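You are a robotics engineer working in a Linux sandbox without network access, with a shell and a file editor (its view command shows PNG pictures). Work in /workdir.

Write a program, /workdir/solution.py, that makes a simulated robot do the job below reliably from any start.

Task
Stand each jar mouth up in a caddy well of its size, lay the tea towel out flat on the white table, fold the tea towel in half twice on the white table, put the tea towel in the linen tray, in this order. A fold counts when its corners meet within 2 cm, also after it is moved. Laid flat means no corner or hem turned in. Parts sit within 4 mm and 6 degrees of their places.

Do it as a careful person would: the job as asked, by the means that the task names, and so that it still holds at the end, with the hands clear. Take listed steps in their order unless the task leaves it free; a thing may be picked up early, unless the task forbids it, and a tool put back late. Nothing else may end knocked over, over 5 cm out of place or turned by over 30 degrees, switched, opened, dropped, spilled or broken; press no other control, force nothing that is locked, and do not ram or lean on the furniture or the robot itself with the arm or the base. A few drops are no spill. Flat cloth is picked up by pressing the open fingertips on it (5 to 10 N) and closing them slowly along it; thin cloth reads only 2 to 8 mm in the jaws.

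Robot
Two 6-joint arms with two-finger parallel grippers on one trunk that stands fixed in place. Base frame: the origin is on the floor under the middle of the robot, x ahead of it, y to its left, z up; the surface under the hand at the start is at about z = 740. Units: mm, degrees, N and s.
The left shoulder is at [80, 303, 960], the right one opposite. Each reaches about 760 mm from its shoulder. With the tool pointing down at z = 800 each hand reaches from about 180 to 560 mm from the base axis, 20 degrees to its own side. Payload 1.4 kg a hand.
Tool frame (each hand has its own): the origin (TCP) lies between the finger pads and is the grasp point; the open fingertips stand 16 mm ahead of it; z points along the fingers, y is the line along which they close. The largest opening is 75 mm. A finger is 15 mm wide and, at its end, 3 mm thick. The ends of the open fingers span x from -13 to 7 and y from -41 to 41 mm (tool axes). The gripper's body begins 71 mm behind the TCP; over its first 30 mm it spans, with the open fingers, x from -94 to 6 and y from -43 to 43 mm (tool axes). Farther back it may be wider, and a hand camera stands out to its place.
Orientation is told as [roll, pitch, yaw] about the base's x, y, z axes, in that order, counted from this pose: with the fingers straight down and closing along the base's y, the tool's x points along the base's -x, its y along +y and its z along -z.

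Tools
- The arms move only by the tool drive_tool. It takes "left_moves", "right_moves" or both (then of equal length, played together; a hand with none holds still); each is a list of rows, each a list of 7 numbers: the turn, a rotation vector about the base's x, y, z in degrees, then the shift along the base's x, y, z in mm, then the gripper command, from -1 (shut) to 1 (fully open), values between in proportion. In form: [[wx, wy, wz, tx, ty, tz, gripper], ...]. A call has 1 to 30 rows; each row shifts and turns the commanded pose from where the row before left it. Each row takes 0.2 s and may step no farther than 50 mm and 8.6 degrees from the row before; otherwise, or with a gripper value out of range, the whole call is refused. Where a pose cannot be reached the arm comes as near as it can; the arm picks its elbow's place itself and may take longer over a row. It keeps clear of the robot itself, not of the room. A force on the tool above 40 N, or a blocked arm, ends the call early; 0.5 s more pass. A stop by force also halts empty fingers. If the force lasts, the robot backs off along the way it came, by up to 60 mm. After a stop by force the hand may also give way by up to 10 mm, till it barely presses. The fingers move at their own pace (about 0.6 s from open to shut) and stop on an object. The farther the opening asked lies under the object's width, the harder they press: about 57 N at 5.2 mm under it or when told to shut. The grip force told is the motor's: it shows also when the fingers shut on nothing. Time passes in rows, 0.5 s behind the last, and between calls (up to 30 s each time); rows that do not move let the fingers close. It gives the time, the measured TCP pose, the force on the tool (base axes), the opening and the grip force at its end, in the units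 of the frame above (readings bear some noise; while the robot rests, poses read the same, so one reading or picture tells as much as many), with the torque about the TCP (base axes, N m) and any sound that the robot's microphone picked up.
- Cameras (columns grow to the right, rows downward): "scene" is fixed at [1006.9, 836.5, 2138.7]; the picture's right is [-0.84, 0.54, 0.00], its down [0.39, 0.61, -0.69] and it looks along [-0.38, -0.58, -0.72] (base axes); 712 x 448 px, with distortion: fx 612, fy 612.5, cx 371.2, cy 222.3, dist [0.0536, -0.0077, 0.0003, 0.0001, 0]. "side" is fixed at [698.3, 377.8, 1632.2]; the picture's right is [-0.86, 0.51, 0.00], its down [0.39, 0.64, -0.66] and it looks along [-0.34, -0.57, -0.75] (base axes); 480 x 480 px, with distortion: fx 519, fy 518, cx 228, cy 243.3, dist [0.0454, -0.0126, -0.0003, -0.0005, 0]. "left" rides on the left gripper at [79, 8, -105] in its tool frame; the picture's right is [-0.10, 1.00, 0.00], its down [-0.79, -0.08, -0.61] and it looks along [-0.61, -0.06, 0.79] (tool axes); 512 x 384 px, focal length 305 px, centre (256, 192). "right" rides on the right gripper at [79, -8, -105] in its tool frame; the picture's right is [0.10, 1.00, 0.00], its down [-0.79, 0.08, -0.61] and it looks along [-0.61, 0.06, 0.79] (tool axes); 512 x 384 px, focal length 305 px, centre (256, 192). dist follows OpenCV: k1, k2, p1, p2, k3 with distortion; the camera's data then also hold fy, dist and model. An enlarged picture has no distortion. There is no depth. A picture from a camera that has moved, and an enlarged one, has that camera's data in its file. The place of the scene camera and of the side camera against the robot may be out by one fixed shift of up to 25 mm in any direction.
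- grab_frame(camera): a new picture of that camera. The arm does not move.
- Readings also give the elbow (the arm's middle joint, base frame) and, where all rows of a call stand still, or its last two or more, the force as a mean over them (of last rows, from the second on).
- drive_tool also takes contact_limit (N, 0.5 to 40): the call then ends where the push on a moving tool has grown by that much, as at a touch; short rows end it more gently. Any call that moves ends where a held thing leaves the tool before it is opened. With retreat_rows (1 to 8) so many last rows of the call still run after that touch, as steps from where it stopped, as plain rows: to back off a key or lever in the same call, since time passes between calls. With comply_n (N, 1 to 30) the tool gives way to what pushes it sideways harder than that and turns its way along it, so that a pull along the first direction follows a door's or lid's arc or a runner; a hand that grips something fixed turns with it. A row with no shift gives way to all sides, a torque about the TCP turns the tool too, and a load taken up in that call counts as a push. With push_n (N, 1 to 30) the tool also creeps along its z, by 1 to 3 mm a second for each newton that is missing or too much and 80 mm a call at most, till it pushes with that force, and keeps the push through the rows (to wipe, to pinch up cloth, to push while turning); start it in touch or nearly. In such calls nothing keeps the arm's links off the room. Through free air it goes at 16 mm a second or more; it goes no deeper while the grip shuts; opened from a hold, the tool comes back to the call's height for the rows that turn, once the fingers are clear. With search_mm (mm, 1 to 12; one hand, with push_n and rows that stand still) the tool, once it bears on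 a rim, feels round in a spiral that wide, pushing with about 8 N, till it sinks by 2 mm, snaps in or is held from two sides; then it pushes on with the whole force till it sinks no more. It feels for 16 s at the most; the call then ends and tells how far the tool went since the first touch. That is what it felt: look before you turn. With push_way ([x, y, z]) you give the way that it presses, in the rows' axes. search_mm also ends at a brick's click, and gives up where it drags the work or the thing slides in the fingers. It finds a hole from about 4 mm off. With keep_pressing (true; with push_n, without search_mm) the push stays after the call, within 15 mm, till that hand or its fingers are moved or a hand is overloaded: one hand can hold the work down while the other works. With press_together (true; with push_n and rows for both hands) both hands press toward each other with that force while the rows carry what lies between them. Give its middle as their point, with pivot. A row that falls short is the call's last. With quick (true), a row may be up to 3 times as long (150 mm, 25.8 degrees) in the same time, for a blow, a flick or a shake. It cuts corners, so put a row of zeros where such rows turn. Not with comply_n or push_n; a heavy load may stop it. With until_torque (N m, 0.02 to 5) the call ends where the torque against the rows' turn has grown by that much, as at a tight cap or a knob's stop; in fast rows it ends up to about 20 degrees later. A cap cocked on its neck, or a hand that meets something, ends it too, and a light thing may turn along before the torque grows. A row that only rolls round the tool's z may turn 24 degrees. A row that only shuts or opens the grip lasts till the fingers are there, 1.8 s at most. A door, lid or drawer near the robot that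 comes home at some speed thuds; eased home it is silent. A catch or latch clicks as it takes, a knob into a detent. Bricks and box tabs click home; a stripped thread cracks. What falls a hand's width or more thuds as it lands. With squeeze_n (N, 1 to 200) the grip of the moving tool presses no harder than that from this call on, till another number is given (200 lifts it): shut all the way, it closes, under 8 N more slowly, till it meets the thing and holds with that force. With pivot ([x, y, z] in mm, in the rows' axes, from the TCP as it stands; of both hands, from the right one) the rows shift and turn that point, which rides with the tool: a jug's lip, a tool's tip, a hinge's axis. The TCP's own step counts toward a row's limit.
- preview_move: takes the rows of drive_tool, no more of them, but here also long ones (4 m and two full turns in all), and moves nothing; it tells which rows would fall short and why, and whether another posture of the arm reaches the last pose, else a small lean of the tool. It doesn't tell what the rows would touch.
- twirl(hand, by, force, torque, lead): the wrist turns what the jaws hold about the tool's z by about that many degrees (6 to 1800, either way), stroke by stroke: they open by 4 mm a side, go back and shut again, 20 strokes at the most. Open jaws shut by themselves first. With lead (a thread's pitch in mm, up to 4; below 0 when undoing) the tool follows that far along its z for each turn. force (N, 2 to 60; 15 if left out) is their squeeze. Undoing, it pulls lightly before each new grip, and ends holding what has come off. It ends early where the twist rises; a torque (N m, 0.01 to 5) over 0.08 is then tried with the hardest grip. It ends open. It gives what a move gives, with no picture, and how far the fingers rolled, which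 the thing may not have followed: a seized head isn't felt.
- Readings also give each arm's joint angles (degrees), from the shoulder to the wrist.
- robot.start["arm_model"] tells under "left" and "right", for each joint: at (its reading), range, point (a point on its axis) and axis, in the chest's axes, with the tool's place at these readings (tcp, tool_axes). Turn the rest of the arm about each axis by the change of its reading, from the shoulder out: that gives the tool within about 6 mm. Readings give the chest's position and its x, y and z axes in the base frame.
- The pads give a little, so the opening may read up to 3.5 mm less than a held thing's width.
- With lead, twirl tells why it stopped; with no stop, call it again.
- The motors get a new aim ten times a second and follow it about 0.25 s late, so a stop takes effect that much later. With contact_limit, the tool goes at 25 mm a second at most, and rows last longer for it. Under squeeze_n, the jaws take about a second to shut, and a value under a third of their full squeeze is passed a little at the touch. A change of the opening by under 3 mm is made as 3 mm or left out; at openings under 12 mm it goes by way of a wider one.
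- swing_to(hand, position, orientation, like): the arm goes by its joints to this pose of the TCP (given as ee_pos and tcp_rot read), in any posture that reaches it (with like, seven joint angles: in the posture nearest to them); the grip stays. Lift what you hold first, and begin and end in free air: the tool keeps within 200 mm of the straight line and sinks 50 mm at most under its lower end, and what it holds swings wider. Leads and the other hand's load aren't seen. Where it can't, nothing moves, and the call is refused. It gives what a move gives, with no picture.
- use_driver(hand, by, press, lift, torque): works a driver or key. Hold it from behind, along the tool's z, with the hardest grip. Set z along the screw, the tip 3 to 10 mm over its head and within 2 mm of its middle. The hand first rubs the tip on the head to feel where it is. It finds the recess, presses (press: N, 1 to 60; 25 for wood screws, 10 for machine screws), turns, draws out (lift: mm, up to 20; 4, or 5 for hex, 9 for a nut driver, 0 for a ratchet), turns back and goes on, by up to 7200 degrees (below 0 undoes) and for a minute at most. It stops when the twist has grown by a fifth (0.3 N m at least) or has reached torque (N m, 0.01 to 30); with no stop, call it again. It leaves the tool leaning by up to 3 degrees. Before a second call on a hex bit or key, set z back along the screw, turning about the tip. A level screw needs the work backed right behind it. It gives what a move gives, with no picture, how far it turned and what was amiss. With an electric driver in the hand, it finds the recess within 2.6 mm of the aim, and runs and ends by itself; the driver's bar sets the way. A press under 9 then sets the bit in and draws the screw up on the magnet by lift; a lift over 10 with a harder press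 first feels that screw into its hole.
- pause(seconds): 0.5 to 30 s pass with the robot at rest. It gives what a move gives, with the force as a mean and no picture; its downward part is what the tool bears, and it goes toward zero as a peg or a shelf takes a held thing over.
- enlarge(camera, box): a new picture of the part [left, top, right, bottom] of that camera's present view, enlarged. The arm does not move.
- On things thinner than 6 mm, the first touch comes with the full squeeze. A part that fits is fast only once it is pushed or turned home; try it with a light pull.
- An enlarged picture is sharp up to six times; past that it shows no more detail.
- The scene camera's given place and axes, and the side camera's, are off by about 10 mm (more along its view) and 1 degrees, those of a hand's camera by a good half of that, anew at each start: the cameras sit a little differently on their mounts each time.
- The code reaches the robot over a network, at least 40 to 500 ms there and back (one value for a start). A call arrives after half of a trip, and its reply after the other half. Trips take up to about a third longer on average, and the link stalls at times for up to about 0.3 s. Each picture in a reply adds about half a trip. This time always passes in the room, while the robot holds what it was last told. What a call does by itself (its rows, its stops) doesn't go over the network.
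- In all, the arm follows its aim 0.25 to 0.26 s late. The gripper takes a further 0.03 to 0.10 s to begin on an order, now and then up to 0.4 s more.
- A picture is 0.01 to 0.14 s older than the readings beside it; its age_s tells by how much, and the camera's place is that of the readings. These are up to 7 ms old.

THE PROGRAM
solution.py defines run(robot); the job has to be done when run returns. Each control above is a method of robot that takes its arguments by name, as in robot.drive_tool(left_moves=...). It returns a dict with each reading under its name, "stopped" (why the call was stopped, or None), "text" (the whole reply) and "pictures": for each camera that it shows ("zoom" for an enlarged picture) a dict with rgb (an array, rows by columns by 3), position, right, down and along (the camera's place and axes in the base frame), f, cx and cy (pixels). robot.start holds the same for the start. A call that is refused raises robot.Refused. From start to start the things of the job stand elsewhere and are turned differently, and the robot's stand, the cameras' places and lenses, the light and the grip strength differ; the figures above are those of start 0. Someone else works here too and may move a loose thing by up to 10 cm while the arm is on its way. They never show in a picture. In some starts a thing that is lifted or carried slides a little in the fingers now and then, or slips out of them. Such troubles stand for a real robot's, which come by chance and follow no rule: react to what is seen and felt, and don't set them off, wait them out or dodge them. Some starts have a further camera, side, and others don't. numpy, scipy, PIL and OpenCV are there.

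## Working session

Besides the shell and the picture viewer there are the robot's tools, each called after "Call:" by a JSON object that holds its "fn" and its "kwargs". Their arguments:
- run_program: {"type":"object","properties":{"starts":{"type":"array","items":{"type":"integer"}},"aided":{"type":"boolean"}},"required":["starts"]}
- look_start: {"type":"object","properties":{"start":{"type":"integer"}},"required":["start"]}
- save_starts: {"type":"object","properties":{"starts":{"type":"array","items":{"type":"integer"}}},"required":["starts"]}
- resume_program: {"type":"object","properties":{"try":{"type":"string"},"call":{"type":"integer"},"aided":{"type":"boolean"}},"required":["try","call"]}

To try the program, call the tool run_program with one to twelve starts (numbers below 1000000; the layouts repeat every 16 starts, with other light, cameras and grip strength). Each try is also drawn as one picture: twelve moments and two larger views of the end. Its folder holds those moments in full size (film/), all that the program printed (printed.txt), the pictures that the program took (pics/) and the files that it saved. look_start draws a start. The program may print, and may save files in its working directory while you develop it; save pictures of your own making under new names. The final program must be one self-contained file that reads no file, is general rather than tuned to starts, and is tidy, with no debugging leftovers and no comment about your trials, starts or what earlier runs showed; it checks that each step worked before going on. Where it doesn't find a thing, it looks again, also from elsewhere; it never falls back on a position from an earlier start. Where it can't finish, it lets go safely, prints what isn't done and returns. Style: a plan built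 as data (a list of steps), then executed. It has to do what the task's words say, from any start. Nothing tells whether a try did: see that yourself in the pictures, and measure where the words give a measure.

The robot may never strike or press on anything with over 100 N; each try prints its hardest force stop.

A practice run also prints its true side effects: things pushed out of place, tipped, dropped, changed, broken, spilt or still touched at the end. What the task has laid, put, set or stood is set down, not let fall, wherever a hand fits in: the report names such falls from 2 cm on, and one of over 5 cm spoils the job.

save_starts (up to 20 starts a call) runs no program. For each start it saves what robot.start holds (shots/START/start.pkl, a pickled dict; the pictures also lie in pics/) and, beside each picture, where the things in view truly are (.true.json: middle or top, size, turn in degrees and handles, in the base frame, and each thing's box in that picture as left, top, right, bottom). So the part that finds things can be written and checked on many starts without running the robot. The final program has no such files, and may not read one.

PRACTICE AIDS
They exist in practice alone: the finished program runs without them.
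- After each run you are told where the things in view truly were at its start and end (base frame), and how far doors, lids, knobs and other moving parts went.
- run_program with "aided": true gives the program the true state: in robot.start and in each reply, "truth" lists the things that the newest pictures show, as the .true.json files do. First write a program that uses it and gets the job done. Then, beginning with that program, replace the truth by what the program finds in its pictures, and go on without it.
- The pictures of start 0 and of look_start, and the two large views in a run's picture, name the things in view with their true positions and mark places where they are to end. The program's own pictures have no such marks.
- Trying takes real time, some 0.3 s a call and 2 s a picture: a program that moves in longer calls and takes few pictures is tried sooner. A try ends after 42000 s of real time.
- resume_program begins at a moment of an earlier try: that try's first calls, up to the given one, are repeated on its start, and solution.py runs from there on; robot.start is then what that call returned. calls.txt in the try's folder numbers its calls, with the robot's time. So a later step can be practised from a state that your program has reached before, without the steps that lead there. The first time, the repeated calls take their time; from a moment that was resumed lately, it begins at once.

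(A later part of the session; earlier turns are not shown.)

Call:
{"fn": "run_program", "kwargs": {"starts": [1,3,8,10,13,14,18,21,27,28], "aided": true}}

```text
start 1: the program ran to its end; ended at 979 s after 449 calls; force stops 0; side effects: none; picture: runs/026_start1/film.png
truly, at the start (base frame, mm): jar caddy middle [563.0, 397.0, 757.0], turned -108.0 degrees; small washed jar middle [315.0, 358.0, 773.0], turned 122.0 degrees; small washed jar middle [332.0, 94.0, 773.0], turned -70.0 degrees; large washed jar middle [498.0, 188.0, 787.0], turned 0.0 degrees; large washed jar middle [415.0, 139.0, 787.0], turned -31.0 degrees; tea towel middle [500.0, -30.0, 761.0], its own corners [[495.0, -18.0, 745.0], [471.0, -165.0, 755.0], [515.0, -67.0, 799.0], [549.0, 115.0, 741.0]], 24% lying open; white table top [542.0, -35.0, 740.0], turned 90.0 degrees; tray top [442.0, -355.0, 744.0], turned -90.0 degrees; linen tray middle [442.0, -355.0, 752.0], turned -90.0 degrees
truly, at the end (base frame, mm): jar caddy middle [559.0, 400.0, 757.0], turned -108.0 degrees; small washed jar middle [512.0, 415.0, 783.0], turned 52.0 degrees; small washed jar middle [453.0, 433.0, 783.0], turned -5.0 degrees; large washed jar middle [581.0, 392.0, 797.0], turned 5.0 degrees; large washed jar middle [655.0, 369.0, 797.0], turned -1.0 degrees; tea towel middle [502.0, 8.0, 741.0], its own corners [[388.0, 230.0, 749.0], [314.0, -153.0, 741.0], [621.0, -210.0, 741.0], [690.0, 166.0, 741.0]], 100% lying open; white table top [542.0, -35.0, 740.0], turned 90.0 degrees; tray top [442.0, -355.0, 744.0], turned -90.0 degrees

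start 3: the program ran to its end; ended at 1045 s after 516 calls; force stops 1, the hardest at 47 N; side effects: none; picture: runs/026_start3/film.png
truly, at the start (base frame, mm): jar caddy middle [454.0, 357.0, 757.0], turned 86.0 degrees; small washed jar middle [707.0, 265.0, 773.0], turned -151.0 degrees; small washed jar middle [464.0, 206.0, 773.0], turned -142.0 degrees; large washed jar middle [567.0, 248.0, 787.0], turned -90.0 degrees; large washed jar middle [391.0, 79.0, 787.0], turned -74.0 degrees; tea towel middle [543.0, -67.0, 764.0], its own corners [[541.0, -45.0, 741.0], [496.0, -157.0, 764.0], [516.0, -87.0, 823.0], [559.0, 83.0, 741.0]], 22% lying open; white table top [542.0, -35.0, 740.0], turned 90.0 degrees; tray top [442.0, -355.0, 744.0], turned -90.0 degrees; linen tray middle [442.0, -355.0, 752.0], turned -90.0 degrees
truly, at the end (base frame, mm): jar caddy middle [454.0, 356.0, 757.0], turned 87.0 degrees; small washed jar middle [502.0, 353.0, 783.0], turned -125.0 degrees; small washed jar middle [563.0, 351.0, 783.0], turned -123.0 degrees; large washed jar middle [352.0, 361.0, 797.0], turned 35.0 degrees; large washed jar middle [430.0, 357.0, 797.0], turned -31.0 degrees; tea towel middle [445.0, 43.0, 743.0], its own corners [[318.0, 229.0, 741.0], [265.0, -114.0, 741.0], [534.0, -134.0, 744.0], [568.0, 183.0, 741.0]], 89% lying open; white table top [542.0, -35.0, 740.0], turned 90.0 degrees; tray top [442.0, -355.0, 744.0], turned -90.0 degrees

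start 8: the program ran to its end; ended at 984 s after 461 calls; force stops 0; side effects: none; picture: runs/026_start8/film.png
truly, at the start (base frame, mm): jar caddy middle [425.0, 351.0, 757.0], turned -107.0 degrees; small washed jar middle [497.0, 137.0, 773.0], turned -172.0 degrees; small washed jar middle [636.0, 160.0, 773.0], turned 138.0 degrees; large washed jar middle [287.0, 123.0, 787.0], turned -147.0 degrees; large washed jar middle [386.0, 136.0, 787.0], turned 37.0 degrees; tea towel middle [384.0, -96.0, 760.0], its own corners [[383.0, -91.0, 741.0], [334.0, -211.0, 765.0], [375.0, -130.0, 787.0], [427.0, 15.0, 743.0]], 25% lying open; white table top [492.0, -85.0, 740.0], turned 90.0 degrees; tray top [392.0, -405.0, 744.0], turned -90.0 degrees; linen tray middle [392.0, -405.0, 752.0], turned -90.0 degrees
truly, at the end (base frame, mm): jar caddy middle [421.0, 346.0, 757.0], turned -107.0 degrees; small washed jar middle [375.0, 359.0, 783.0], turned -156.0 degrees; small washed jar middle [316.0, 378.0, 783.0], turned -150.0 degrees; large washed jar middle [443.0, 339.0, 797.0], turned -112.0 degrees; large washed jar middle [518.0, 317.0, 797.0], turned 73.0 degrees; tea towel middle [402.0, 25.0, 750.0], its own corners [[368.0, 159.0, 741.0], [285.0, 52.0, 745.0], [290.0, 30.0, 748.0], [444.0, 36.0, 741.0]], 32% lying open; white table top [492.0, -85.0, 740.0], turned 90.0 degrees; tray top [392.0, -405.0, 744.0], turned -90.0 degrees

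start 10: the program ran to its end; ended at 972 s after 443 calls; force stops 1, the hardest at 87 N; side effects: none; picture: runs/026_start10/film.png
truly, at the start (base frame, mm): jar caddy middle [369.0, 406.0, 757.0], turned -54.0 degrees; small washed jar middle [363.0, 144.0, 773.0], turned 136.0 degrees; small washed jar middle [292.0, 236.0, 773.0], turned -9.0 degrees; large washed jar middle [615.0, 221.0, 787.0], turned -83.0 degrees; large washed jar middle [274.0, 146.0, 787.0], turned -16.0 degrees; tea towel middle [481.0, -52.0, 760.0], its own corners [[504.0, -45.0, 741.0], [428.0, -164.0, 746.0], [460.0, -77.0, 789.0], [547.0, 46.0, 742.0]], 22% lying open; white table top [492.0, -35.0, 740.0], turned 90.0 degrees; tray top [392.0, -355.0, 744.0], turned -90.0 degrees; linen tray middle [392.0, -355.0, 752.0], turned -90.0 degrees
truly, at the end (base frame, mm): jar caddy middle [369.0, 405.0, 757.0], turned -50.0 degrees; small washed jar middle [332.0, 374.0, 783.0], turned -146.0 degrees; small washed jar middle [284.0, 335.0, 783.0], turned 149.0 degrees; large washed jar middle [386.0, 419.0, 797.0], turned -54.0 degrees; large washed jar middle [447.0, 469.0, 797.0], turned 86.0 degrees; tea towel middle [336.0, 41.0, 745.0], its own corners [[228.0, -162.0, 763.0], [422.0, 53.0, 741.0], [317.0, 263.0, 775.0], [461.0, -42.0, 741.0]], 51% lying open; white table top [492.0, -35.0, 740.0], turned 90.0 degrees; tray top [396.0, -356.0, 744.0], turned -91.0 degrees

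start 13: the program ran to its end; ended at 1240 s after 530 calls; force stops 1, the hardest at 40 N; side effects: none; picture: runs/026_start13/film.png
truly, at the start (base frame, mm): jar caddy middle [608.0, -57.0, 757.0], turned -145.0 degrees; small washed jar middle [547.0, -184.0, 773.0], turned 82.0 degrees; small washed jar middle [411.0, -172.0, 773.0], turned -52.0 degrees; large washed jar middle [427.0, -33.0, 787.0], turned 143.0 degrees; large washed jar middle [275.0, -242.0, 787.0], turned -14.0 degrees; tea towel middle [332.0, -340.0, 761.0], its own corners [[343.0, -320.0, 741.0], [201.0, -398.0, 766.0], [316.0, -359.0, 786.0], [453.0, -282.0, 741.0]], 24% lying open; white table top [358.0, -408.0, 740.0], turned 45.0 degrees; tray top [61.0, -564.0, 744.0], turned -135.0 degrees; linen tray middle [61.0, -564.0, 752.0], turned -135.0 degrees
truly, at the end (base frame, mm): jar caddy middle [651.0, -15.0, 757.0], turned -140.0 degrees; small washed jar middle [579.0, 69.0, 783.0], turned 107.0 degrees; small washed jar middle [620.0, 22.0, 783.0], turned -54.0 degrees; large washed jar middle [717.0, -90.0, 797.0], turned 113.0 degrees; large washed jar middle [666.0, -32.0, 797.0], turned 91.0 degrees; tea towel middle [465.0, -161.0, 742.0], its own corners [[471.0, -405.0, 741.0], [229.0, -124.0, 755.0], [451.0, 84.0, 749.0], [704.0, -209.0, 741.0]], 96% lying open; white table top [358.0, -408.0, 740.0], turned 45.0 degrees; tray top [61.0, -564.0, 744.0], turned -135.0 degrees; linen tray middle [61.0, -564.0, 752.0], turned -135.0 degrees

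start 14: the program ran to its end; ended at 1108 s after 488 calls; force stops 0; side effects: none; picture: runs/026_start14/film.png
truly, at the start (base frame, mm): jar caddy middle [445.0, 368.0, 757.0], turned -95.0 degrees; small washed jar middle [413.0, 204.0, 773.0], turned -124.0 degrees; small washed jar middle [320.0, 217.0, 773.0], turned -121.0 degrees; large washed jar middle [642.0, 230.0, 787.0], turned -140.0 degrees; large washed jar middle [315.0, 99.0, 787.0], turned 155.0 degrees; tea towel middle [394.0, -52.0, 760.0], its own corners [[412.0, -37.0, 741.0], [339.0, -176.0, 762.0], [375.0, -86.0, 785.0], [458.0, 71.0, 741.0]], 25% lying open; white table top [492.0, -35.0, 740.0], turned 90.0 degrees; tray top [392.0, -355.0, 744.0], turned -90.0 degrees; linen tray middle [392.0, -355.0, 752.0], turned -90.0 degrees
truly, at the end (base frame, mm): jar caddy middle [444.0, 368.0, 757.0], turned -94.0 degrees; small washed jar middle [396.0, 371.0, 783.0], turned -91.0 degrees; small washed jar middle [334.0, 375.0, 783.0], turned -12.0 degrees; large washed jar middle [467.0, 366.0, 797.0], turned -123.0 degrees; large washed jar middle [545.0, 361.0, 797.0], turned -133.0 degrees; tea towel middle [504.0, 28.0, 742.0], its own corners [[715.0, 158.0, 741.0], [342.0, 198.0, 741.0], [294.0, -104.0, 746.0], [676.0, -145.0, 741.0]], 98% lying open; white table top [492.0, -35.0, 740.0], turned 90.0 degrees; tray top [392.0, -355.0, 744.0], turned -90.0 degrees

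start 18: the program ran to its end; ended at 871 s after 395 calls; force stops 0; side effects: none; picture: runs/026_start18/film.png
truly, at the start (base frame, mm): jar caddy middle [388.0, 342.0, 757.0], turned 92.0 degrees; small washed jar middle [615.0, 170.0, 773.0], turned -111.0 degrees; small washed jar middle [284.0, 156.0, 773.0], turned 18.0 degrees; large washed jar middle [714.0, 223.0, 787.0], turned -6.0 degrees; large washed jar middle [373.0, 167.0, 787.0], turned 144.0 degrees; tea towel middle [504.0, -32.0, 761.0], its own corners [[509.0, 8.0, 741.0], [428.0, -138.0, 760.0], [465.0, -54.0, 798.0], [590.0, 75.0, 741.0]], 24% lying open; white table top [492.0, -35.0, 740.0], turned 90.0 degrees; tray top [392.0, -355.0, 744.0], turned -90.0 degrees; linen tray middle [392.0, -355.0, 752.0], turned -90.0 degrees
truly, at the end (base frame, mm): jar caddy middle [384.0, 342.0, 757.0], turned 93.0 degrees; small washed jar middle [494.0, 347.0, 783.0], turned -91.0 degrees; small washed jar middle [431.0, 343.0, 783.0], turned 89.0 degrees; large washed jar middle [361.0, 341.0, 797.0], turned 41.0 degrees; large washed jar middle [282.0, 336.0, 797.0], turned 167.0 degrees; tea towel middle [386.0, -341.0, 750.0], its own corners [[296.0, -258.0, 746.0], [302.0, -272.0, 751.0], [281.0, -290.0, 751.0], [299.0, -258.0, 745.0]], 27% lying open; white table top [492.0, -35.0, 740.0], turned 90.0 degrees; tray top [392.0, -355.0, 744.0], turned -90.0 degrees; linen tray middle [392.0, -355.0, 752.0], turned -90.0 degrees

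start 21: the program ran to its end; ended at 1180 s after 470 calls; force stops 0; side effects: none; picture: runs/026_start21/film.png
truly, at the start (base frame, mm): jar caddy middle [436.0, 262.0, 757.0], turned -91.0 degrees; small washed jar middle [424.0, 127.0, 773.0], turned -80.0 degrees; small washed jar middle [323.0, 125.0, 773.0], turned -49.0 degrees; large washed jar middle [650.0, 43.0, 787.0], turned -61.0 degrees; large washed jar middle [344.0, 44.0, 787.0], turned -17.0 degrees; tea towel middle [447.0, -171.0, 760.0], its own corners [[466.0, -151.0, 741.0], [368.0, -294.0, 755.0], [400.0, -192.0, 792.0], [543.0, -88.0, 741.0]], 24% lying open; white table top [492.0, -135.0, 740.0], turned 90.0 degrees; tray top [392.0, -455.0, 744.0], turned -90.0 degrees; linen tray middle [392.0, -455.0, 752.0], turned -90.0 degrees
truly, at the end (base frame, mm): jar caddy middle [432.0, 264.0, 757.0], turned -93.0 degrees; small washed jar middle [383.0, 266.0, 783.0], turned -62.0 degrees; small washed jar middle [321.0, 268.0, 783.0], turned -16.0 degrees; large washed jar middle [532.0, 260.0, 797.0], turned -77.0 degrees; large washed jar middle [454.0, 262.0, 797.0], turned 14.0 degrees; tea towel middle [420.0, -43.0, 743.0], its own corners [[592.0, -200.0, 741.0], [505.0, 164.0, 752.0], [252.0, 118.0, 741.0], [317.0, -254.0, 741.0]], 89% lying open; white table top [492.0, -135.0, 740.0], turned 90.0 degrees; tray top [392.0, -455.0, 744.0], turned -90.0 degrees; linen tray middle [392.0, -455.0, 752.0], turned -90.0 degrees

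start 27: the program ran to its end; ended at 683 s after 373 calls; force stops 0; side effects: none; picture: runs/026_start27/film.png
truly, at the start (base frame, mm): jar caddy middle [423.0, 720.0, 757.0], turned -101.0 degrees; small washed jar middle [590.0, 592.0, 773.0], turned 44.0 degrees; small washed jar middle [389.0, 367.0, 773.0], turned 124.0 degrees; large washed jar middle [483.0, 574.0, 787.0], turned -19.0 degrees; large washed jar middle [337.0, 562.0, 787.0], turned -5.0 degrees; tea towel middle [476.0, 243.0, 761.0], its own corners [[476.0, 262.0, 741.0], [484.0, 99.0, 770.0], [439.0, 230.0, 796.0], [493.0, 400.0, 742.0]], 25% lying open; white table top [542.0, 265.0, 740.0], turned 90.0 degrees; tray top [442.0, -55.0, 744.0], turned -90.0 degrees; linen tray middle [442.0, -55.0, 752.0], turned -90.0 degrees
truly, at the end (base frame, mm): jar caddy middle [422.0, 720.0, 757.0], turned -100.0 degrees; small washed jar middle [314.0, 740.0, 783.0], turned 75.0 degrees; small washed jar middle [374.0, 728.0, 783.0], turned 126.0 degrees; large washed jar middle [523.0, 702.0, 797.0], turned -18.0 degrees; large washed jar middle [549.0, 388.0, 768.0], turned 108.0 degrees; tea towel middle [476.0, 243.0, 761.0], its own corners [[476.0, 262.0, 741.0], [484.0, 99.0, 770.0], [439.0, 230.0, 795.0], [493.0, 400.0, 742.0]], 25% lying open; white table top [542.0, 265.0, 740.0], turned 90.0 degrees; tray top [442.0, -55.0, 744.0], turned -90.0 degrees

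start 28: the program ran to its end; ended at 1053 s after 487 calls; force stops 0; side effects: none; picture: runs/026_start28/film.png
truly, at the start (base frame, mm): jar caddy middle [451.0, 398.0, 757.0], turned 128.0 degrees; small washed jar middle [354.0, 231.0, 773.0], turned -57.0 degrees; small washed jar middle [248.0, 309.0, 773.0], turned -132.0 degrees; large washed jar middle [596.0, 129.0, 787.0], turned 176.0 degrees; large washed jar middle [217.0, 225.0, 787.0], turned -168.0 degrees; tea towel middle [383.0, -74.0, 760.0], its own corners [[394.0, -41.0, 741.0], [313.0, -183.0, 764.0], [353.0, -102.0, 794.0], [453.0, 28.0, 741.0]], 23% lying open; white table top [442.0, -35.0, 740.0], turned 90.0 degrees; tray top [342.0, -355.0, 744.0], turned -90.0 degrees; linen tray middle [342.0, -355.0, 752.0], turned -90.0 degrees
truly, at the end (base frame, mm): jar caddy middle [509.0, 444.0, 757.0], turned 132.0 degrees; small washed jar middle [590.0, 517.0, 783.0], turned 19.0 degrees; small washed jar middle [543.0, 475.0, 783.0], turned 118.0 degrees; large washed jar middle [432.0, 376.0, 797.0], turned -138.0 degrees; large washed jar middle [491.0, 428.0, 797.0], turned -154.0 degrees; tea towel middle [334.0, 23.0, 744.0], its own corners [[223.0, 130.0, 741.0], [221.0, 134.0, 748.0], [235.0, -162.0, 741.0], [393.0, 42.0, 741.0]], 48% lying open; white table top [442.0, -35.0, 740.0], turned 90.0 degrees; tray top [342.0, -355.0, 744.0], turned -90.0 degrees; linen tray middle [342.0, -355.0, 752.0], turned -90.0 degrees
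```

```bash
cd /workdir; cat > dev/s.sh <<'E'
#!/bin/bash
# s.sh RUN starts... : short towel log
r=$1; shift
for s in "$@"; do echo == $s; cat /workdir/runs/${r}_start$s/out.txt | /workdir/dev/c.sh | sed -n '/STEP lay/,$p' | grep -E "see_towel|best_haul|FAILED|run TROUBLE|has_moved True|Not done|Error|line" | sed 's/ [0-9]*s\]/]/; s/see_towel t[0-9]* //; s/seen 1.00 //; s/^.*best_haul /    /; s/_PINCH//; s/ err \[[^]]*\]//; s/\[ /[/g; s/sides //; s/area //; s/ \[\]$//; s/gap999 //' | tr -d '[]' | cut -c1-170 | uniq; done
E
dev/s.sh 026 1 3 8 10 13
```

```text
== 1
191 0.20 rag 20 132 212 136 204 true 149 194 143 116 75 290 5 15 59 1 0.24
    c4.0 gap52 l 529 103>366 290 r 492 -96>291 -135 TIP
220 0.40 rag 142 290 259 290 259 true 200 239 240 270 72 376 1 4 3 1 0.46
    c4.4 gap74 r 478 38>680 -142 l 344 222>680 130
246 0.74 rag 23 302 321 311 269 true 218 285 257 294 346 391 1 46 2 1 0.76
    c22.1 gap39 l 424 -103>288 150 r 667 -140>288 -122
274 0.84 rag 9 304 338 311 322 true 277 316 314 289 440 402 12 32 9 3 0.86
    c4.4 gap90 r 590 -96>680 -142 l 583 149>680 130
299 0.97 rag 11 390 307 371 312 true 386 394 302 312 492 500 16 1 1 1 0.98
    c8.3 gap89 l 328 121>288 150 r 323 -122>288 -122
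325 0.99 rag 9 383 316 382 308 true 393 395 314 304 499 502 7 1 1 3 0.99
    c1.3 gap81 r 441 -133>562 -146 l 457 146>562 134 FIRST_FOLD
349 0.48 rag 13 187 310 187 312 true 14 16 315 308 300 323 1 1 2 5 0.51
    c0.5 l 484 0>443 -6 SECOND_FOLD
360 run TROUBLE something slipped from the fingers
369 0.48 rag 13 198 299 186 307 true 14 20 311 295 293 313 1 2 1 6 0.51
    c0.5 l 489 -3>443 -4 SECOND_FOLD
391 0.25 rag 100 180 266 180 266 true 138 170 137 92 209 86 1 21 4 1 0.3
391 STEP FAILED the corners of the fold do not meet
    c4.4 gap57 l 490 212>366 290 r 378 33>291 -135 PEELING
424 0.62 rag 13 153 384 238 390 true 310 389 219 217 465 347 1 3 1 1 0.65
    c2.3 gap188 r 405 -138>608 -182 l 534 158>669 163
449 0.99 rag 12 303 389 306 394 true 390 382 308 312 497 493 9 1 1 1 1.0
== 3
244 0.22 rag 45 112 262 149 206 true 122 193 129 93 95 249 1 24 83 1 0.22
    c4.1 gap43 r 536 -152>602 -218 l 568 52>677 208 TIP
249 has_moved True 243 0
249 run TROUBLE the tea towel has been moved
259 0.19 rag 50 121 239 148 203 true 122 193 129 93 95 249 1 24 83 1 0.22
    c4.9 gap38 l 572 55>306 273 r 534 -126>306 -159 PEELING
287 0.48 rag 155 356 264 356 264 true 241 366 229 265 143 403 1 1 1 1 0.54
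    c4.6 gap135 r 503 3>681 -137 l 307 201>681 135
317 0.87 rag 40 386 284 315 319 true 390 314 284 269 483 405 4 1 1 1 0.88
    c3.7 gap178 l 408 175>360 234 r 430 -141>299 -111
342 0.99 rag 9 312 385 313 382 true 375 379 310 313 491 488 1 1 1 12 0.99
    None
    c11.2 gap59 l 310 -116>289 153 r 559 -159>289 -119
374 0.97 rag 24 304 381 311 389 true 385 361 313 273 455 492 1 1 14 12 0.99
374 STEP FAILED the corners of the fold do not meet
    c4.6 gap96 r 625 -106>681 -137 l 619 143>681 135
403 0.96 rag 26 384 311 380 303 true 389 368 309 275 455 500 6 1 11 8 0.98
    None
    c8.2 gap62 l 339 119>289 153 r 341 -102>289 -119
430 0.87 rag 21 349 311 369 282 true 337 329 308 271 398 480 1 1 9 8 0.89
    c8.4 gap60 l 290 -107>360 234 r 572 -151>299 -111
458 0.86 rag 58 371 315 377 263 true 337 363 302 159 442 378 1 1 13 15 0.89
    c12.8 gap69 l 307 -116>289 153 r 553 -110>289 -119
486 0.77 rag 15 386 236 349 278 true 389 326 300 249 410 484 2 1 7 1 0.83
    c12.5 gap63 l 289 -132>360 234 r 599 -141>299 -111
516 0.87 rag 26 306 341 300 355 true 347 318 254 269 422 424 1 1 4 1 0.89
== 8
205 0.21 rag 26 137 230 152 194 true 131 160 114 93 60 245 1 25 47 3 0.25
    c5.5 gap62 l 406 26>331 278 r 366 -163>256 -148 TIP
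235 0.41 rag 155 256 358 256 358 true 212 352 294 284 85 366 1 44 1 7 0.46
    c4.9 gap113 r 470 13>665 -133 l 300 215>665 139
260 0.75 rag 17 310 338 282 284 true 328 335 152 311 356 432 3 4 1 1 0.77
    c17.6 gap48 l 420 -138>253 137 r 661 -154>253 -135
286 0.86 rag 48 397 242 350 314 true 314 367 290 309 441 463 21 6 8 1 0.87
    c11.8 gap57 l 245 -140>265 110 r 571 -135>326 -235
314 0.98 rag 27 388 313 395 296 true 392 361 306 305 489 481 8 7 1 1 0.98
    c2.1 gap191 r 594 -164>635 -166 l 509 160>574 179
339 1.00 rag 21 392 315 390 304 true 390 368 287 308 498 466 1 1 1 1 1.0
    c14.2 gap35 l 567 184>253 137 r 323 138>253 -135
367 0.98 rag 15 380 308 392 308 true 392 362 300 301 487 477 2 2 1 1 0.98
    c1.0 gap65 r 399 -152>548 -136 l 419 124>548 141 FIRST_FOLD
393 0.49 rag 12 310 194 314 187 true 14 38 310 309 303 317 1 1 4 13 0.51
    c0.4 l 463 0>390 -79 SECOND_FOLD
402 run TROUBLE something slipped from the fingers
411 0.47 rag 21 298 192 307 190 true 11 44 304 288 290 303 1 1 1 16 0.49
    c0.4 l 465 -8>390 -77 SECOND_FOLD
433 0.29 rag 34 172 182 151 296 true 94 140 142 31 124 137 1 1 3 1 0.32
433 STEP FAILED the corners of the fold do not meet
    c4.6 gap35 l 464 87>331 278 r 324 -57>256 -148 PEELING
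451 run TROUBLE something slipped from the fingers
461 0.30 rag 33 136 264 159 251 true 135 154 144 22 150 159 1 5 8 1 0.32
== 10
175 0.15 rag 11 130 226 78 171 true 141 157 100 102 72 241 1 6 49 2 0.22
    c4.9 gap64 l 527 64>335 283 r 465 -101>260 -142 TIP
180 has_moved True 0 389
180 run TROUBLE the tea towel has been moved
190 0.15 rag 12 128 208 84 176 true 141 157 100 102 72 241 1 6 49 2 0.22
    c4.6 gap43 l 523 68>335 283 r 468 -97>260 -142 PEELING
195 has_moved True 0 426
220 0.30 rag 92 292 214 292 214 true 261 201 133 230 77 283 1 9 1 7 0.35
    c6.1 gap58 l 292 187>335 283 r 273 -43>260 -142 TIP
256 0.41 rag 112 234 399 234 399 true 364 309 169 273 170 392 1 1 1 1 0.47
    c6.2 gap57 r 247 -82>670 -127 l 441 -20>670 145
283 0.98 rag 17 313 391 303 383 true 387 371 309 296 482 488 1 1 12 18 0.97
    c1.1 gap74 r 521 -134>553 -130 l 507 141>553 146 FIRST_FOLD
309 0.49 rag 22 309 197 298 201 true 10 46 311 310 301 320 3 1 1 20 0.51
    c0.3 l 467 14>395 -53 SECOND_FOLD
331 0.23 rag 22 163 152 219 162 true 36 75 39 63 41 32 1 3 1 21 0.27
331 STEP put the tea towel in the linen tray
    c1.6 r 408 -38>412 -396 TOWING
354 0.18 rag 36 186 114 209 119 true 37 87 62 47 29 56 5 6 5 27 0.27
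    c0.8 r 393 -371>406 -381 TOWING
381 0.19 rag 26 207 116 210 109 true 38 100 74 45 29 69 5 7 5 27 0.27
381 STEP FAILED the folds have come apart
    None
    c5.3 r 305 -287>324 218 PEELING
417 0.29 rag 72 442 125 442 125 true 218 333 142 259 462 136 1 1 1 19 0.36
    c4.2 gap209 l 349 240>335 283 r 548 -76>260 -142 TIP
443 0.47 rag 127 223 424 223 424 true 290 338 263 237 434 102 23 1 35 1 0.51
== 13
182 0.22 rag 91 168 260 168 260 true 163 163 116 123 65 278 1 26 46 1 0.24
    None
    c12.6 gap21 r 401 -324>745 -240 l 271 -348>467 91 TIP
197 run TROUBLE a move fell short: stopped in row 26 right hand: the arm was blocked forearm on the other arm; the commanded pose is now the measured one
215 0.23 seen 0.91 rag 17 135 195 222 143 true 119 251 198 167 260 237 27 18 1 59 0.34
    c9.5 gap34 r 439 -210>745 -240 l 493 -55>467 91 PEELING
234 run TROUBLE something slipped from the fingers
252 0.27 seen 0.84 rag 70 231 207 231 207 true 123 270 206 176 270 256 26 15 1 58 0.37
    c12.9 gap42 r 429 -229>745 -240 l 492 -58>467 91 TIP
293 0.12 seen 0.78 rag 70 276 124 276 124 true 270 276 249 258 397 26 4 5 2 1 0.31
    c18.1 gap71 r 558 -146>745 -240 l 493 53>467 91 PEELING
309 run TROUBLE something slipped from the fingers
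331 0.13 seen 0.84 rag 41 193 121 258 25 true 259 268 227 250 382 34 3 3 3 1 0.3
    None
    c8.4 gap48 r 498 -98>745 -240 l 481 52>467 91 TIP
369 0.44 seen 0.84 rag 63 389 90 334 205 true 265 375 258 155 380 360 53 2 5 1 0.63
    c4.5 gap110 l 361 -123>240 -127 r 599 -328>465 -396
402 0.82 seen 0.95 rag 47 352 237 376 304 true 354 352 300 291 454 466 1 6 22 1 0.92
    None
    c9.7 gap88 l 450 27>218 -223 r 258 -114>394 -432
436 0.82 seen 0.89 rag 56 263 324 282 388 true 389 353 302 311 495 467 1 10 13 1 0.97
    None
    c1.1 r 380 -403>405 -502 TIP
455 0.60 rag 72 216 418 190 421 true 307 249 211 216 147 464 1 10 1 1 0.64
    c6.3 gap111 r 416 -497>745 -240 l 441 -111>467 91 PEELING
494 0.31 seen 0.82 rag 160 423 243 423 243 true 366 332 302 231 136 452 1 4 1 1 0.54
    c4.8 gap138 l 462 50>240 -127 r 481 -235>465 -396
528 0.90 seen 0.84 rag 38 375 250 387 322 true 371 387 304 304 489 482 1 15 9 1 0.96
528 STEP FAILED the tea towel does not come to lie flat
```

```bash
cd /workdir; dev/s.sh 026 14 18 21 28; python3 dev/pick.py 6 026 1:274,299,325,349,369,391 3:317,342,374,403,430,458 8:286,314,339,367,393,411 10:175,256,283,309,331,354 13:252,293,369,402,436,528
```

```text
== 14
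177 0.21 rag 34 153 235 131 207 true 158 182 117 99 75 274 1 22 45 1 0.25
    c4.7 gap82 l 418 72>324 285 r 362 -122>249 -140 TIP
207 0.52 rag 166 370 268 370 268 true 217 368 263 249 110 390 1 1 1 1 0.55
    c2.8 gap123 r 453 -14>566 -147 l 285 219>627 197
243 0.98 rag 9 301 382 316 384 true 366 378 314 295 489 473 1 1 1 1 0.98
    c10.5 gap15 r 333 67>507 -108 l 610 48>602 152 FIRST_FOLD
269 0.49 rag 26 196 308 190 320 true 30 31 316 300 295 318 1 16 1 1 0.51
269 STEP FAILED the corners of the fold do not meet
    c7.1 gap87 l 459 193>246 145 r 369 -24>246 -127
303 0.38 rag 143 311 287 311 287 true 204 286 297 142 291 162 16 8 1 4 0.43
    c5.5 gap108 l 262 159>324 285 r 476 16>249 -140 TIP
333 0.65 rag 14 272 282 243 340 true 176 301 222 197 258 356 2 1 4 27 0.67
    c6.9 gap45 r 250 -64>658 -127 l 459 -56>658 145
372 run TROUBLE the fingers do not catch the towel
382 0.62 rag 13 255 287 246 309 true 174 269 203 196 265 322 1 1 5 20 0.63
    c9.8 gap93 l 314 212>246 145 r 251 -29>246 -127
410 0.63 rag 19 320 246 321 235 true 321 248 234 175 363 329 1 1 2 38 0.67
    c4.0 gap79 r 473 -77>658 -127 l 445 156>658 145
436 0.84 rag 21 318 292 314 357 true 273 352 269 310 418 430 1 1 2 1 0.84
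    c25.3 gap36 l 655 149>246 145 r 406 169>246 -127
463 0.83 rag 41 306 294 315 354 true 355 363 316 250 457 454 1 4 2 1 0.85
    c4.1 gap101 r 551 -122>658 -127 l 549 127>658 145
488 0.99 rag 12 396 312 378 309 true 375 384 305 305 495 478 1 1 6 1 0.98
== 18
173 0.21 rag 32 125 252 124 231 true 168 188 105 99 95 268 1 20 58 1 0.24
    c2.5 gap59 r 468 -112>569 -229 l 560 79>644 196 TIP
204 0.63 rag 186 386 298 386 298 true 384 262 287 226 166 432 1 3 1 1 0.66
    c4.2 gap155 l 403 61>327 243 r 583 -202>266 -102
229 1.00 rag 12 313 391 307 385 true 375 374 297 313 491 475 11 1 1 1 0.98
    None
    c2.2 gap185 r 542 -136>576 -169 l 595 188>637 176
240 run TROUBLE something slipped from the fingers
250 1.00 rag 18 308 385 315 391 true 383 374 311 298 486 486 10 1 1 1 0.98
    None
    c5.6 gap178 l 316 223>327 243 r 282 -97>266 -102
275 1.00 rag 15 313 400 311 376 true 377 371 296 314 495 471 8 1 1 1 0.99
275 STEP FAILED the corners of the fold do not meet
    c11.2 gap73 l 280 -105>256 143 r 528 -141>256 -129
304 1.00 rag 13 389 317 385 307 true 389 371 309 313 502 479 3 1 1 1 1.0
    c1.0 gap73 r 424 -136>550 -132 l 424 144>550 147 FIRST_FOLD
330 0.49 rag 15 186 310 194 314 true 2 20 317 313 315 315 1 1 3 9 0.51
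    c0.5 l 467 6>392 -93 SECOND_FOLD
339 run TROUBLE something slipped from the fingers
348 0.50 rag 16 192 310 198 305 true 2 20 306 302 304 304 1 1 4 10 0.5
    c0.5 l 469 4>392 -92 SECOND_FOLD
368 0.24 rag 14 198 126 185 183 true 14 65 7 78 72 17 1 3 1 1 0.27
368 STEP put the tea towel in the linen tray
    c1.6 r 389 -90>392 -412 TOWING
392 0.24 rag 21 161 190 140 195 true 16 37 3 27 35 15 6 11 11 5 0.27
== 21
183 0.24 rag 49 147 276 150 263 true 173 184 99 113 92 270 1 15 52 1 0.24
    c5.2 gap86 l 521 -100>277 123 r 406 -305>277 -309 TIP
213 0.52 rag 156 252 444 252 444 true 335 360 273 303 92 454 1 7 1 4 0.54
    c6.7 gap126 r 265 -274>655 -132 l 441 -125>655 140
238 run TROUBLE the fingers do not catch the towel
248 0.51 rag 192 362 291 362 291 true 313 373 273 273 106 450 1 4 1 2 0.51
    c4.9 gap110 r 279 -264>655 -132 l 448 -135>655 140
273 0.96 rag 13 309 390 293 377 true 384 392 319 275 489 488 1 1 1 1 0.96
    c8.5 gap89 l 299 130>262 122 r 301 -117>262 -150
284 run TROUBLE something slipped from the fingers
294 0.94 rag 15 371 317 384 288 true 369 390 292 312 484 486 6 1 1 1 0.95
    None
    c5.2 gap152 r 646 -123>655 -132 l 653 126>655 140
323 0.30 rag 123 349 172 349 172 true 369 208 76 221 176 362 3 26 7 1 0.37
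    c10.3 gap23 l 319 -126>262 95 r 614 -120>337 -330 PEELING
349 0.72 rag 16 348 284 376 205 true 343 356 128 230 372 405 2 16 1 1 0.73
    c20.8 gap20 l 333 -298>262 122 r 538 -238>262 -150
378 0.81 rag 25 308 327 301 317 true 292 331 315 221 443 366 6 14 23 1 0.83
    c18.3 gap64 r 563 -95>655 -132 l 550 145>655 140
404 0.91 rag 13 389 280 373 300 true 364 386 302 309 491 476 8 10 2 6 0.93
    c7.7 gap86 l 327 124>262 122 r 312 -117>262 -150
429 run TROUBLE the fingers do not catch the towel
439 0.90 rag 16 383 289 375 288 true 358 391 310 290 491 467 7 10 1 5 0.9
    c11.8 gap66 l 313 -126>271 95 r 637 -143>332 -250
466 0.87 rag 29 353 301 346 300 true 374 377 280 257 465 458 1 12 1 1 0.89
466 STEP FAILED the tea towel does not come to lie flat
== 28
227 0.18 rag 30 92 196 120 279 true 165 172 90 95 90 254 1 24 54 1 0.23
    c4.9 gap75 l 426 37>319 287 r 352 -140>244 -138 TIP
255 0.52 rag 171 327 299 327 299 true 233 338 241 311 123 383 1 1 1 1 0.55
    c4.4 gap106 r 478 11>653 -145 l 304 200>653 127
280 0.86 rag 37 302 344 304 359 true 335 316 230 303 404 433 1 1 1 1 0.88
    c16.6 gap61 l 392 -155>241 127 r 632 -162>241 -145
292 run TROUBLE something slipped from the fingers
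303 0.88 rag 39 365 301 355 305 true 350 330 228 291 410 442 1 1 1 1 0.89
    c21.3 gap58 l 400 -174>241 127 r 634 -164>241 -145
331 0.94 rag 23 380 313 372 296 true 375 382 312 278 499 459 1 1 1 9 0.97
    c4.3 gap105 r 564 -124>653 -145 l 570 122>653 127
356 0.98 rag 11 387 304 379 309 true 386 387 304 313 491 498 8 1 1 5 0.99
    c1.1 gap73 r 482 -135>555 -126 l 495 139>555 149 FIRST_FOLD
384 0.49 rag 9 308 187 310 196 true 9 14 308 312 318 302 1 1 2 1 0.52
    c0.3 l 474 9>337 -28 SECOND_FOLD
404 run TROUBLE something slipped from the fingers
413 0.43 rag 19 287 188 260 192 true 16 12 293 271 287 277 1 2 3 1 0.46
413 STEP FAILED the corners of the fold do not meet
    c4.2 gap59 r 552 -100>653 -145 l 554 105>653 127
441 0.47 rag 12 184 305 186 305 true 1 2 307 308 308 307 5 6 2 1 0.51
    c7.0 gap100 l 504 106>241 127 r 504 -133>241 -145
467 0.45 rag 34 300 187 295 189 true 7 259 191 296 293 194 2 9 1 1 0.48
    c4.2 gap44 r 394 -75>653 -145 l 386 124>653 127
477 run TROUBLE something slipped from the fingers
487 0.45 rag 41 283 182 307 201 true 8 258 191 296 292 195 1 8 1 1 0.48
```

View /workdir/view/a.png

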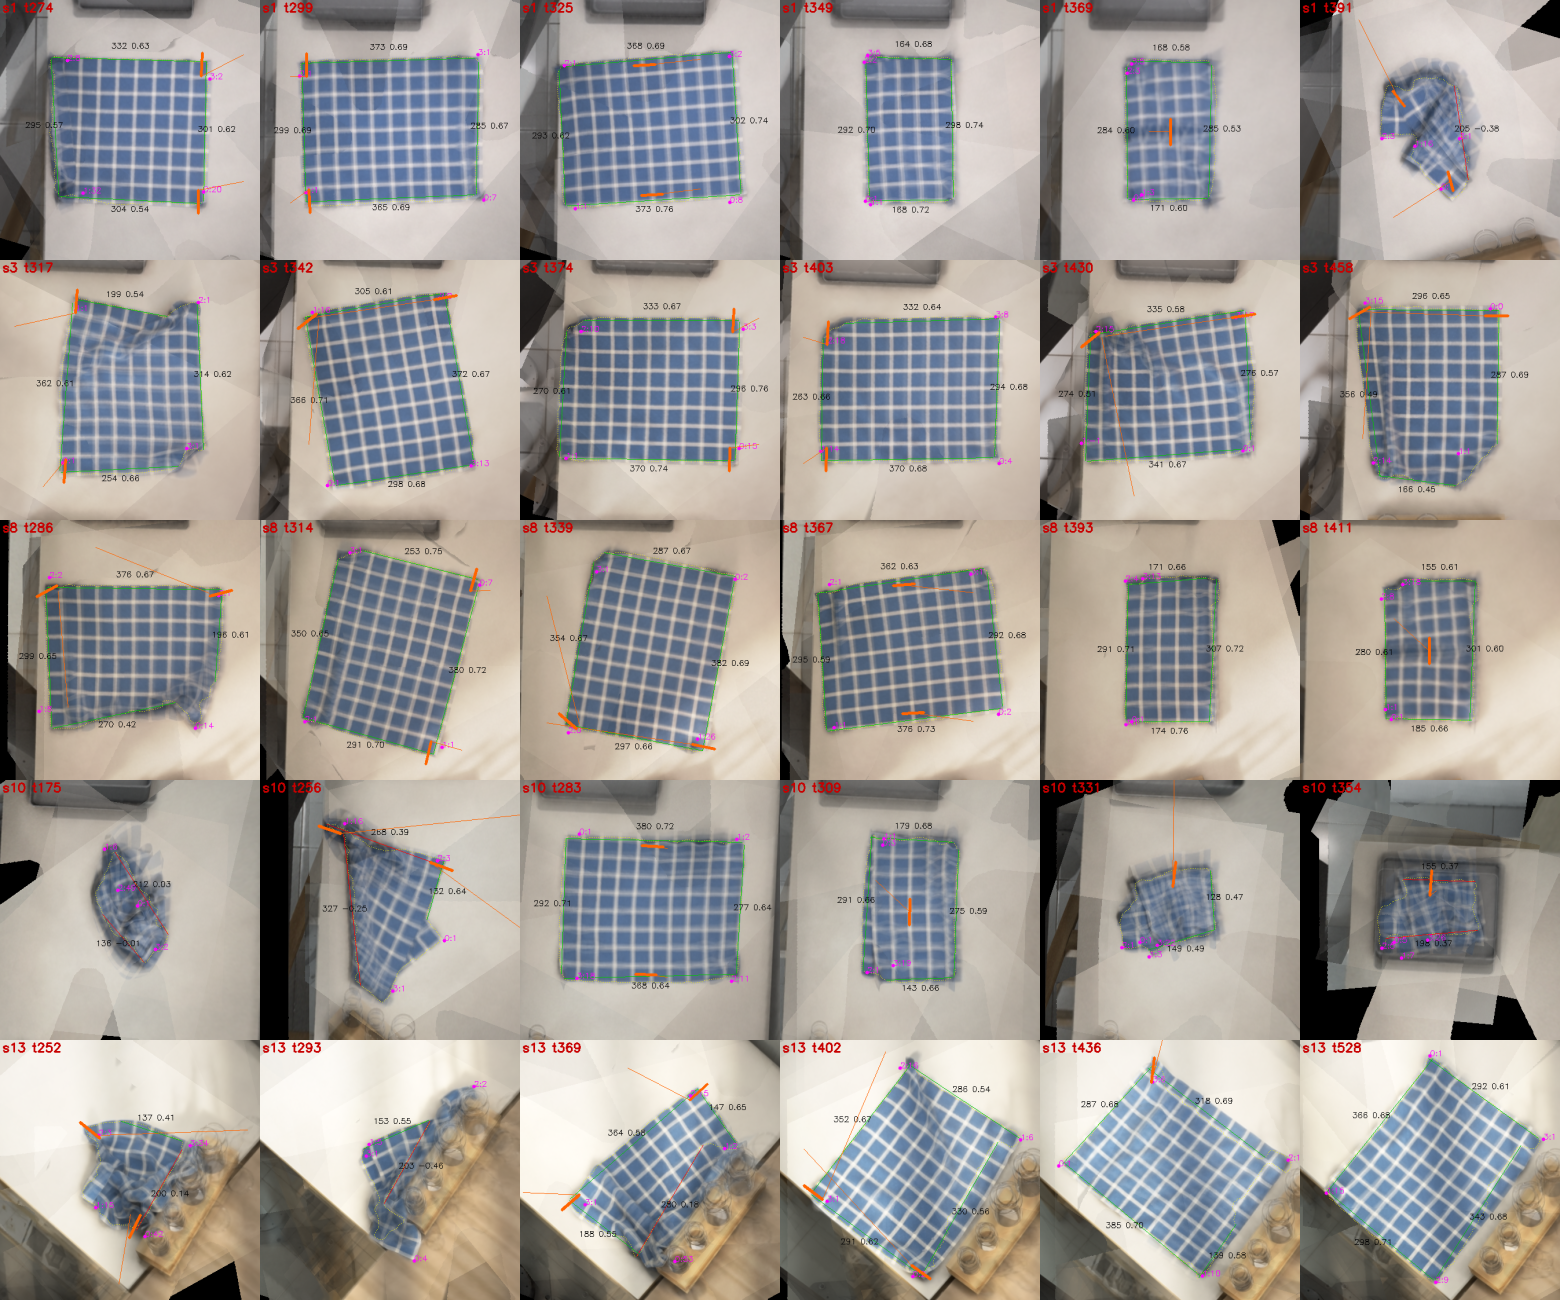

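```bash
cd /workdir
for s in 1 8 10 18 28; do echo == $s; cat runs/026_start$s/out.txt | dev/c.sh | awk '/SECOND_FOLD/{p=1} /see_towel/{p=0} p' | cut -c1-200; done; grep -h "left the tool" -A0 runs/026_start1/calls.txt | head -3 | cut -c1-400
```

```text
== 1
[349 728s] best_haul c0.5 gap999 l [484 0]>[443 -6] [SECOND_FOLD_PINCH]
[355 747s] follow [l [-2.9 0.8 -1.7] 15.2]
[357 752s] follow [l [-3.6 2 -1.5] 15.9]
[359 756s] resync 
[360 756s] resync 
[360 756s] send TROUBLE something slipped from the fingers
[360 756s] pinch TROUBLE something slipped from the fingers
[360 756s] run TROUBLE something slipped from the fingers
[369 770s] best_haul c0.5 gap999 l [489 -3]>[443 -4] [SECOND_FOLD_PINCH]
[375 790s] follow [l [-4 -0.5 -0.8] 18.2]
[377 794s] follow [l [-4.1 0.8 -1.1] 15.4]
[378 802s] send [l 6.6 6.2]
[379 802s] pinch c0.5 gap999 l [489 -3]>[443 -4] [6.6 6.2 [ 3 0 -4]]
[382 811s] carry [2.3 [ 1 -0 -0]] [[493 256 741] [426 136 762] [339 115 744] [508 119 741]]
[385 815s] release [[493 256 741] [426 137 761] [338 115 744] [508 119 741]] 0.3
== 8
[393 803s] best_haul c0.4 gap999 l [463 0]>[390 -79] [SECOND_FOLD_PINCH]
[399 826s] follow [l [ 1.2 -1.7 3.2] 14.9]
[401 830s] resync 
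[402 831s] resync 
[402 831s] send TROUBLE something slipped from the fingers
[402 831s] pinch TROUBLE something slipped from the fingers
[402 831s] run TROUBLE something slipped from the fingers
[411 848s] best_haul c0.4 gap999 l [465 -8]>[390 -77] [SECOND_FOLD_PINCH]
[417 869s] follow [l [-8.5 4.3 3.1] 17.8]
[419 873s] follow [l [-4.7 4.2 3.7] 16.9]
[420 881s] send [l 3.4 16.2]
[421 881s] pinch c0.4 gap999 l [465 -8]>[390 -77] [3.4 16.2 [ 3 -6 0]]
[424 890s] carry [2.5 [ 1 -1 3]] [[351 152 741] [305 69 742] [300 38 746] [440 42 741]]
[427 895s] release [[351 153 741] [305 71 741] [300 40 743] [440 43 741]] 0.32
== 10
[309 637s] best_haul c0.3 gap999 l [467 14]>[395 -53] [SECOND_FOLD_PINCH]
[313 652s] has_moved False 37 0
[315 657s] follow [l [-4.4 4.2 -0.4] 17.3]
[317 661s] follow [l [-4.7 4.1 -0.5] 15.9]
[318 665s] send [l 3.3 49.9]
[319 665s] pinch c0.3 gap999 l [467 14]>[395 -53] [3.3 49.9 [ 0 -2 -4]]
[322 674s] carry [3.3 [1 3 3]] [[343 83 741] [366 112 743] [304 96 741] [377 84 763]]
[325 678s] release [[343 86 741] [366 116 743] [305 101 741] [377 91 761]] 0.27
== 18
[330 713s] best_haul c0.5 gap999 l [467 6]>[392 -93] [SECOND_FOLD_PINCH]
[336 736s] follow [l [-1.2 -0.6 0.8] 15.2]
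[338 740s] resync 
[339 740s] resync 
[339 740s] send TROUBLE something slipped from the fingers
[339 740s] pinch TROUBLE something slipped from the fingers
[339 740s] run TROUBLE something slipped from the fingers
[348 756s] best_haul c0.5 gap999 l [469 4]>[392 -92] [SECOND_FOLD_PINCH]
[354 775s] follow [l [-0.4 0.4 0.7] 13.9]
[355 779s] send [l 3.1 54.2]
[356 779s] pinch c0.5 gap999 l [469 4]>[392 -92] [3.1 54.2 [ 1 -2 -2]]
[359 788s] carry [3.1 [-1 2 3]] [[352 65 741] [369 67 742] [316 2 741] [349 59 741]]
[362 793s] release [[351 66 741] [365 64 743] [316 2 741] [348 59 741]] 0.27
== 28
[384 798s] best_haul c0.3 gap999 l [474 9]>[337 -28] [SECOND_FOLD_PINCH]
[390 822s] follow [l [-3.3 0.4 1. ] 16.8]
[392 826s] follow [l [-1.1 0.9 0.9] 16.2]
[393 834s] send [l 2.2 26.1]
[397 840s] follow [l [-3.8 1.6 0.6] 17.8]
[399 844s] follow [l [ 0.1 -0.4 0.3] 17.3]
[401 848s] follow [l [-1.8 2.8 0.8] 18.9]
[403 853s] resync 
[404 854s] resync 
[404 854s] send TROUBLE something slipped from the fingers
[404 854s] pinch TROUBLE something slipped from the fingers
[404 854s] run TROUBLE something slipped from the fingers
```

```bash
cd /workdir; cat dev/lg.py | head -30; cat > dev/t39.py <<'E'
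# all pinch closings of a run: opening ramp, stop text, width, grip force
import sys,pickle,numpy as np
def items(run):
    f=open(f'/workdir/runs/{run}/log.pk','rb')
    while True:
        try: yield pickle.load(f)
        except EOFError: return
if __name__=='__main__':
  for s in sys.argv[2:]:
    t=0
    for n,(name,k,r) in enumerate(items(f'{sys.argv[1]}_start{s}')):
        if r.get('stopped') and 'left the tool' in r['stopped']:
            rows=k.get('left_moves') or k.get('right_moves')
            print(s,n,[h[0] for h in k],len(rows),[round((x[6]+1)*37.5) for x in rows][:11],r['stopped'][:60],'w',r['left_width'],r['right_width'],'dt %.1f'%(r['time']-t))
        t=r.get('time',t)
E
python3 dev/t39.py 026 1 3 8 10 13 14 18 21 28
```

```text
import pickle,cv2,numpy as np,glob,sys
sys.path.insert(0,'/workdir/dev')
np.set_printoptions(precision=2,suppress=True,linewidth=200)
def load(run,decode=True):
    out=[]
    with open(f'/workdir/runs/{run}/log.pk','rb') as f:
        while True:
            try: n,k,r=pickle.load(f)
            except EOFError: break
            if decode:
                for p in r['pictures'].values(): p['rgb']=cv2.imdecode(p['rgb'],1)
            out.append((n,k,r))
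    return out
def state(run):
    import sol
    S=pickle.load(open(f'/workdir/runs/{run}/state.pk','rb'))
    for vs in S[1:]:
        for v in vs:
            if not hasattr(v,'filled'): v.filled=(v.rgb.max(2)>0).astype(np.uint8) if not v.camera.arm else np.ones(v.rgb.shape[:2],np.uint8)
            v.refresh()
    return S
def to_mine(st,n):
    """rigid map truth->my frame from the caddy"""
    import truth,sol
    c=truth.things(n%16)[0]; T=sol.Landmark.caddy([*c['centre'][:2],np.radians(c['yaw']+90)])
    a=sol.bearing(st.room.caddy.middle)-sol.bearing(T.middle); R=sol.turn_about(2,a); d=st.room.caddy.middle-R@T.middle
    return lambda p:R@np.array(p,float)+d, a
ALL=[0,1,2,3,4,5,6,8,10,11,13,15]
def logviews(run,st):
    """all pictures of a run as Views under st's calibration"""
1 358 ['l'] 10 [56, 51, 45, 40, 35, 29, 24, 19, 0, 0] stopped in row 6 (left hand): the held thing left the tool;  w 27.7 46.0 dt 3.2
8 158 ['l'] 25 [42, 42, 42, 42, 42, 42, 42, 42, 42, 42, 42] stopped in row 16 (left hand): the held thing left the tool; w 42.0 75.0 dt 3.8
8 400 ['l'] 10 [56, 51, 45, 40, 35, 29, 24, 19, 0, 0] stopped in row 7 (left hand): the held thing left the tool;  w 22.1 45.9 dt 3.4
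8 449 ['r'] 5 [0, 0, 0, 0, 0] stopped in row 5 (right hand): the held thing left the tool; w 2.0 0.0 dt 1.8
13 232 ['r', 'l'] 27 [0, 0, 0, 0, 0, 0, 0, 0, 0, 0, 0] stopped in row 7 (right hand): the held thing left the tool; w 2.8 0.0 dt 4.6
13 307 ['r'] 6 [0, 0, 0, 0, 0, 0] stopped in row 6 (right hand): the held thing left the tool; w 3.8 0.0 dt 2.2
18 238 ['r'] 6 [0, 0, 0, 0, 0, 0] stopped in row 5 (right hand): the held thing left the tool; w 2.9 0.0 dt 2.3
18 337 ['l'] 10 [56, 51, 45, 40, 35, 29, 24, 19, 0, 0] stopped in row 5 (left hand): the held thing left the tool;  w 32.5 46.0 dt 2.6
21 282 ['l'] 6 [0, 0, 0, 0, 0, 0] stopped in row 4 (left hand): the held thing left the tool;  w 0.0 2.3 dt 2.4
21 308 ['r', 'l'] 27 [0, 0, 0, 0, 0, 0, 0, 0, 0, 0, 0] stopped in row 8 (left hand): the held thing left the tool;  w 0.0 1.8 dt 2.7
28 290 ['l'] 10 [0, 0, 0, 0, 0, 0, 0, 0, 0, 0] stopped in row 9 (left hand): the held thing left the tool;  w 0.0 1.8 dt 2.9
28 402 ['l'] 10 [56, 51, 45, 40, 35, 29, 24, 19, 0, 0] stopped in row 8 (left hand): the held thing left the tool;  w 17.3 46.1 dt 4.0
28 475 ['r', 'l'] 7 [42, 36, 30, 24, 19, 0, 0] stopped in row 3 (right hand): the held thing left the tool; w 30.3 31.1 dt 1.9
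```

```bash
cd /workdir
cat dev/rows.py; python3 dev/rows.py 026 1:3,4,5,6 18:4,5
```

```text
# rows.py RUN start:row,row ... : rows of hauls.png
import sys,cv2,numpy as np
run=sys.argv[1]; ims=[]
for a in sys.argv[2:]:
    s,rows=a.split(':'); im=cv2.imread(f'/workdir/runs/{run}_start{s}/hauls.png')
    for r in map(int,rows.split(',')):
        x=im[216*r:216*r+216].copy(); cv2.putText(x,f's{s} r{r}',(4,20),0,.6,(0,0,200),2); ims.append(x)
cv2.imwrite('/workdir/view/a.png',np.vstack(ims))
```

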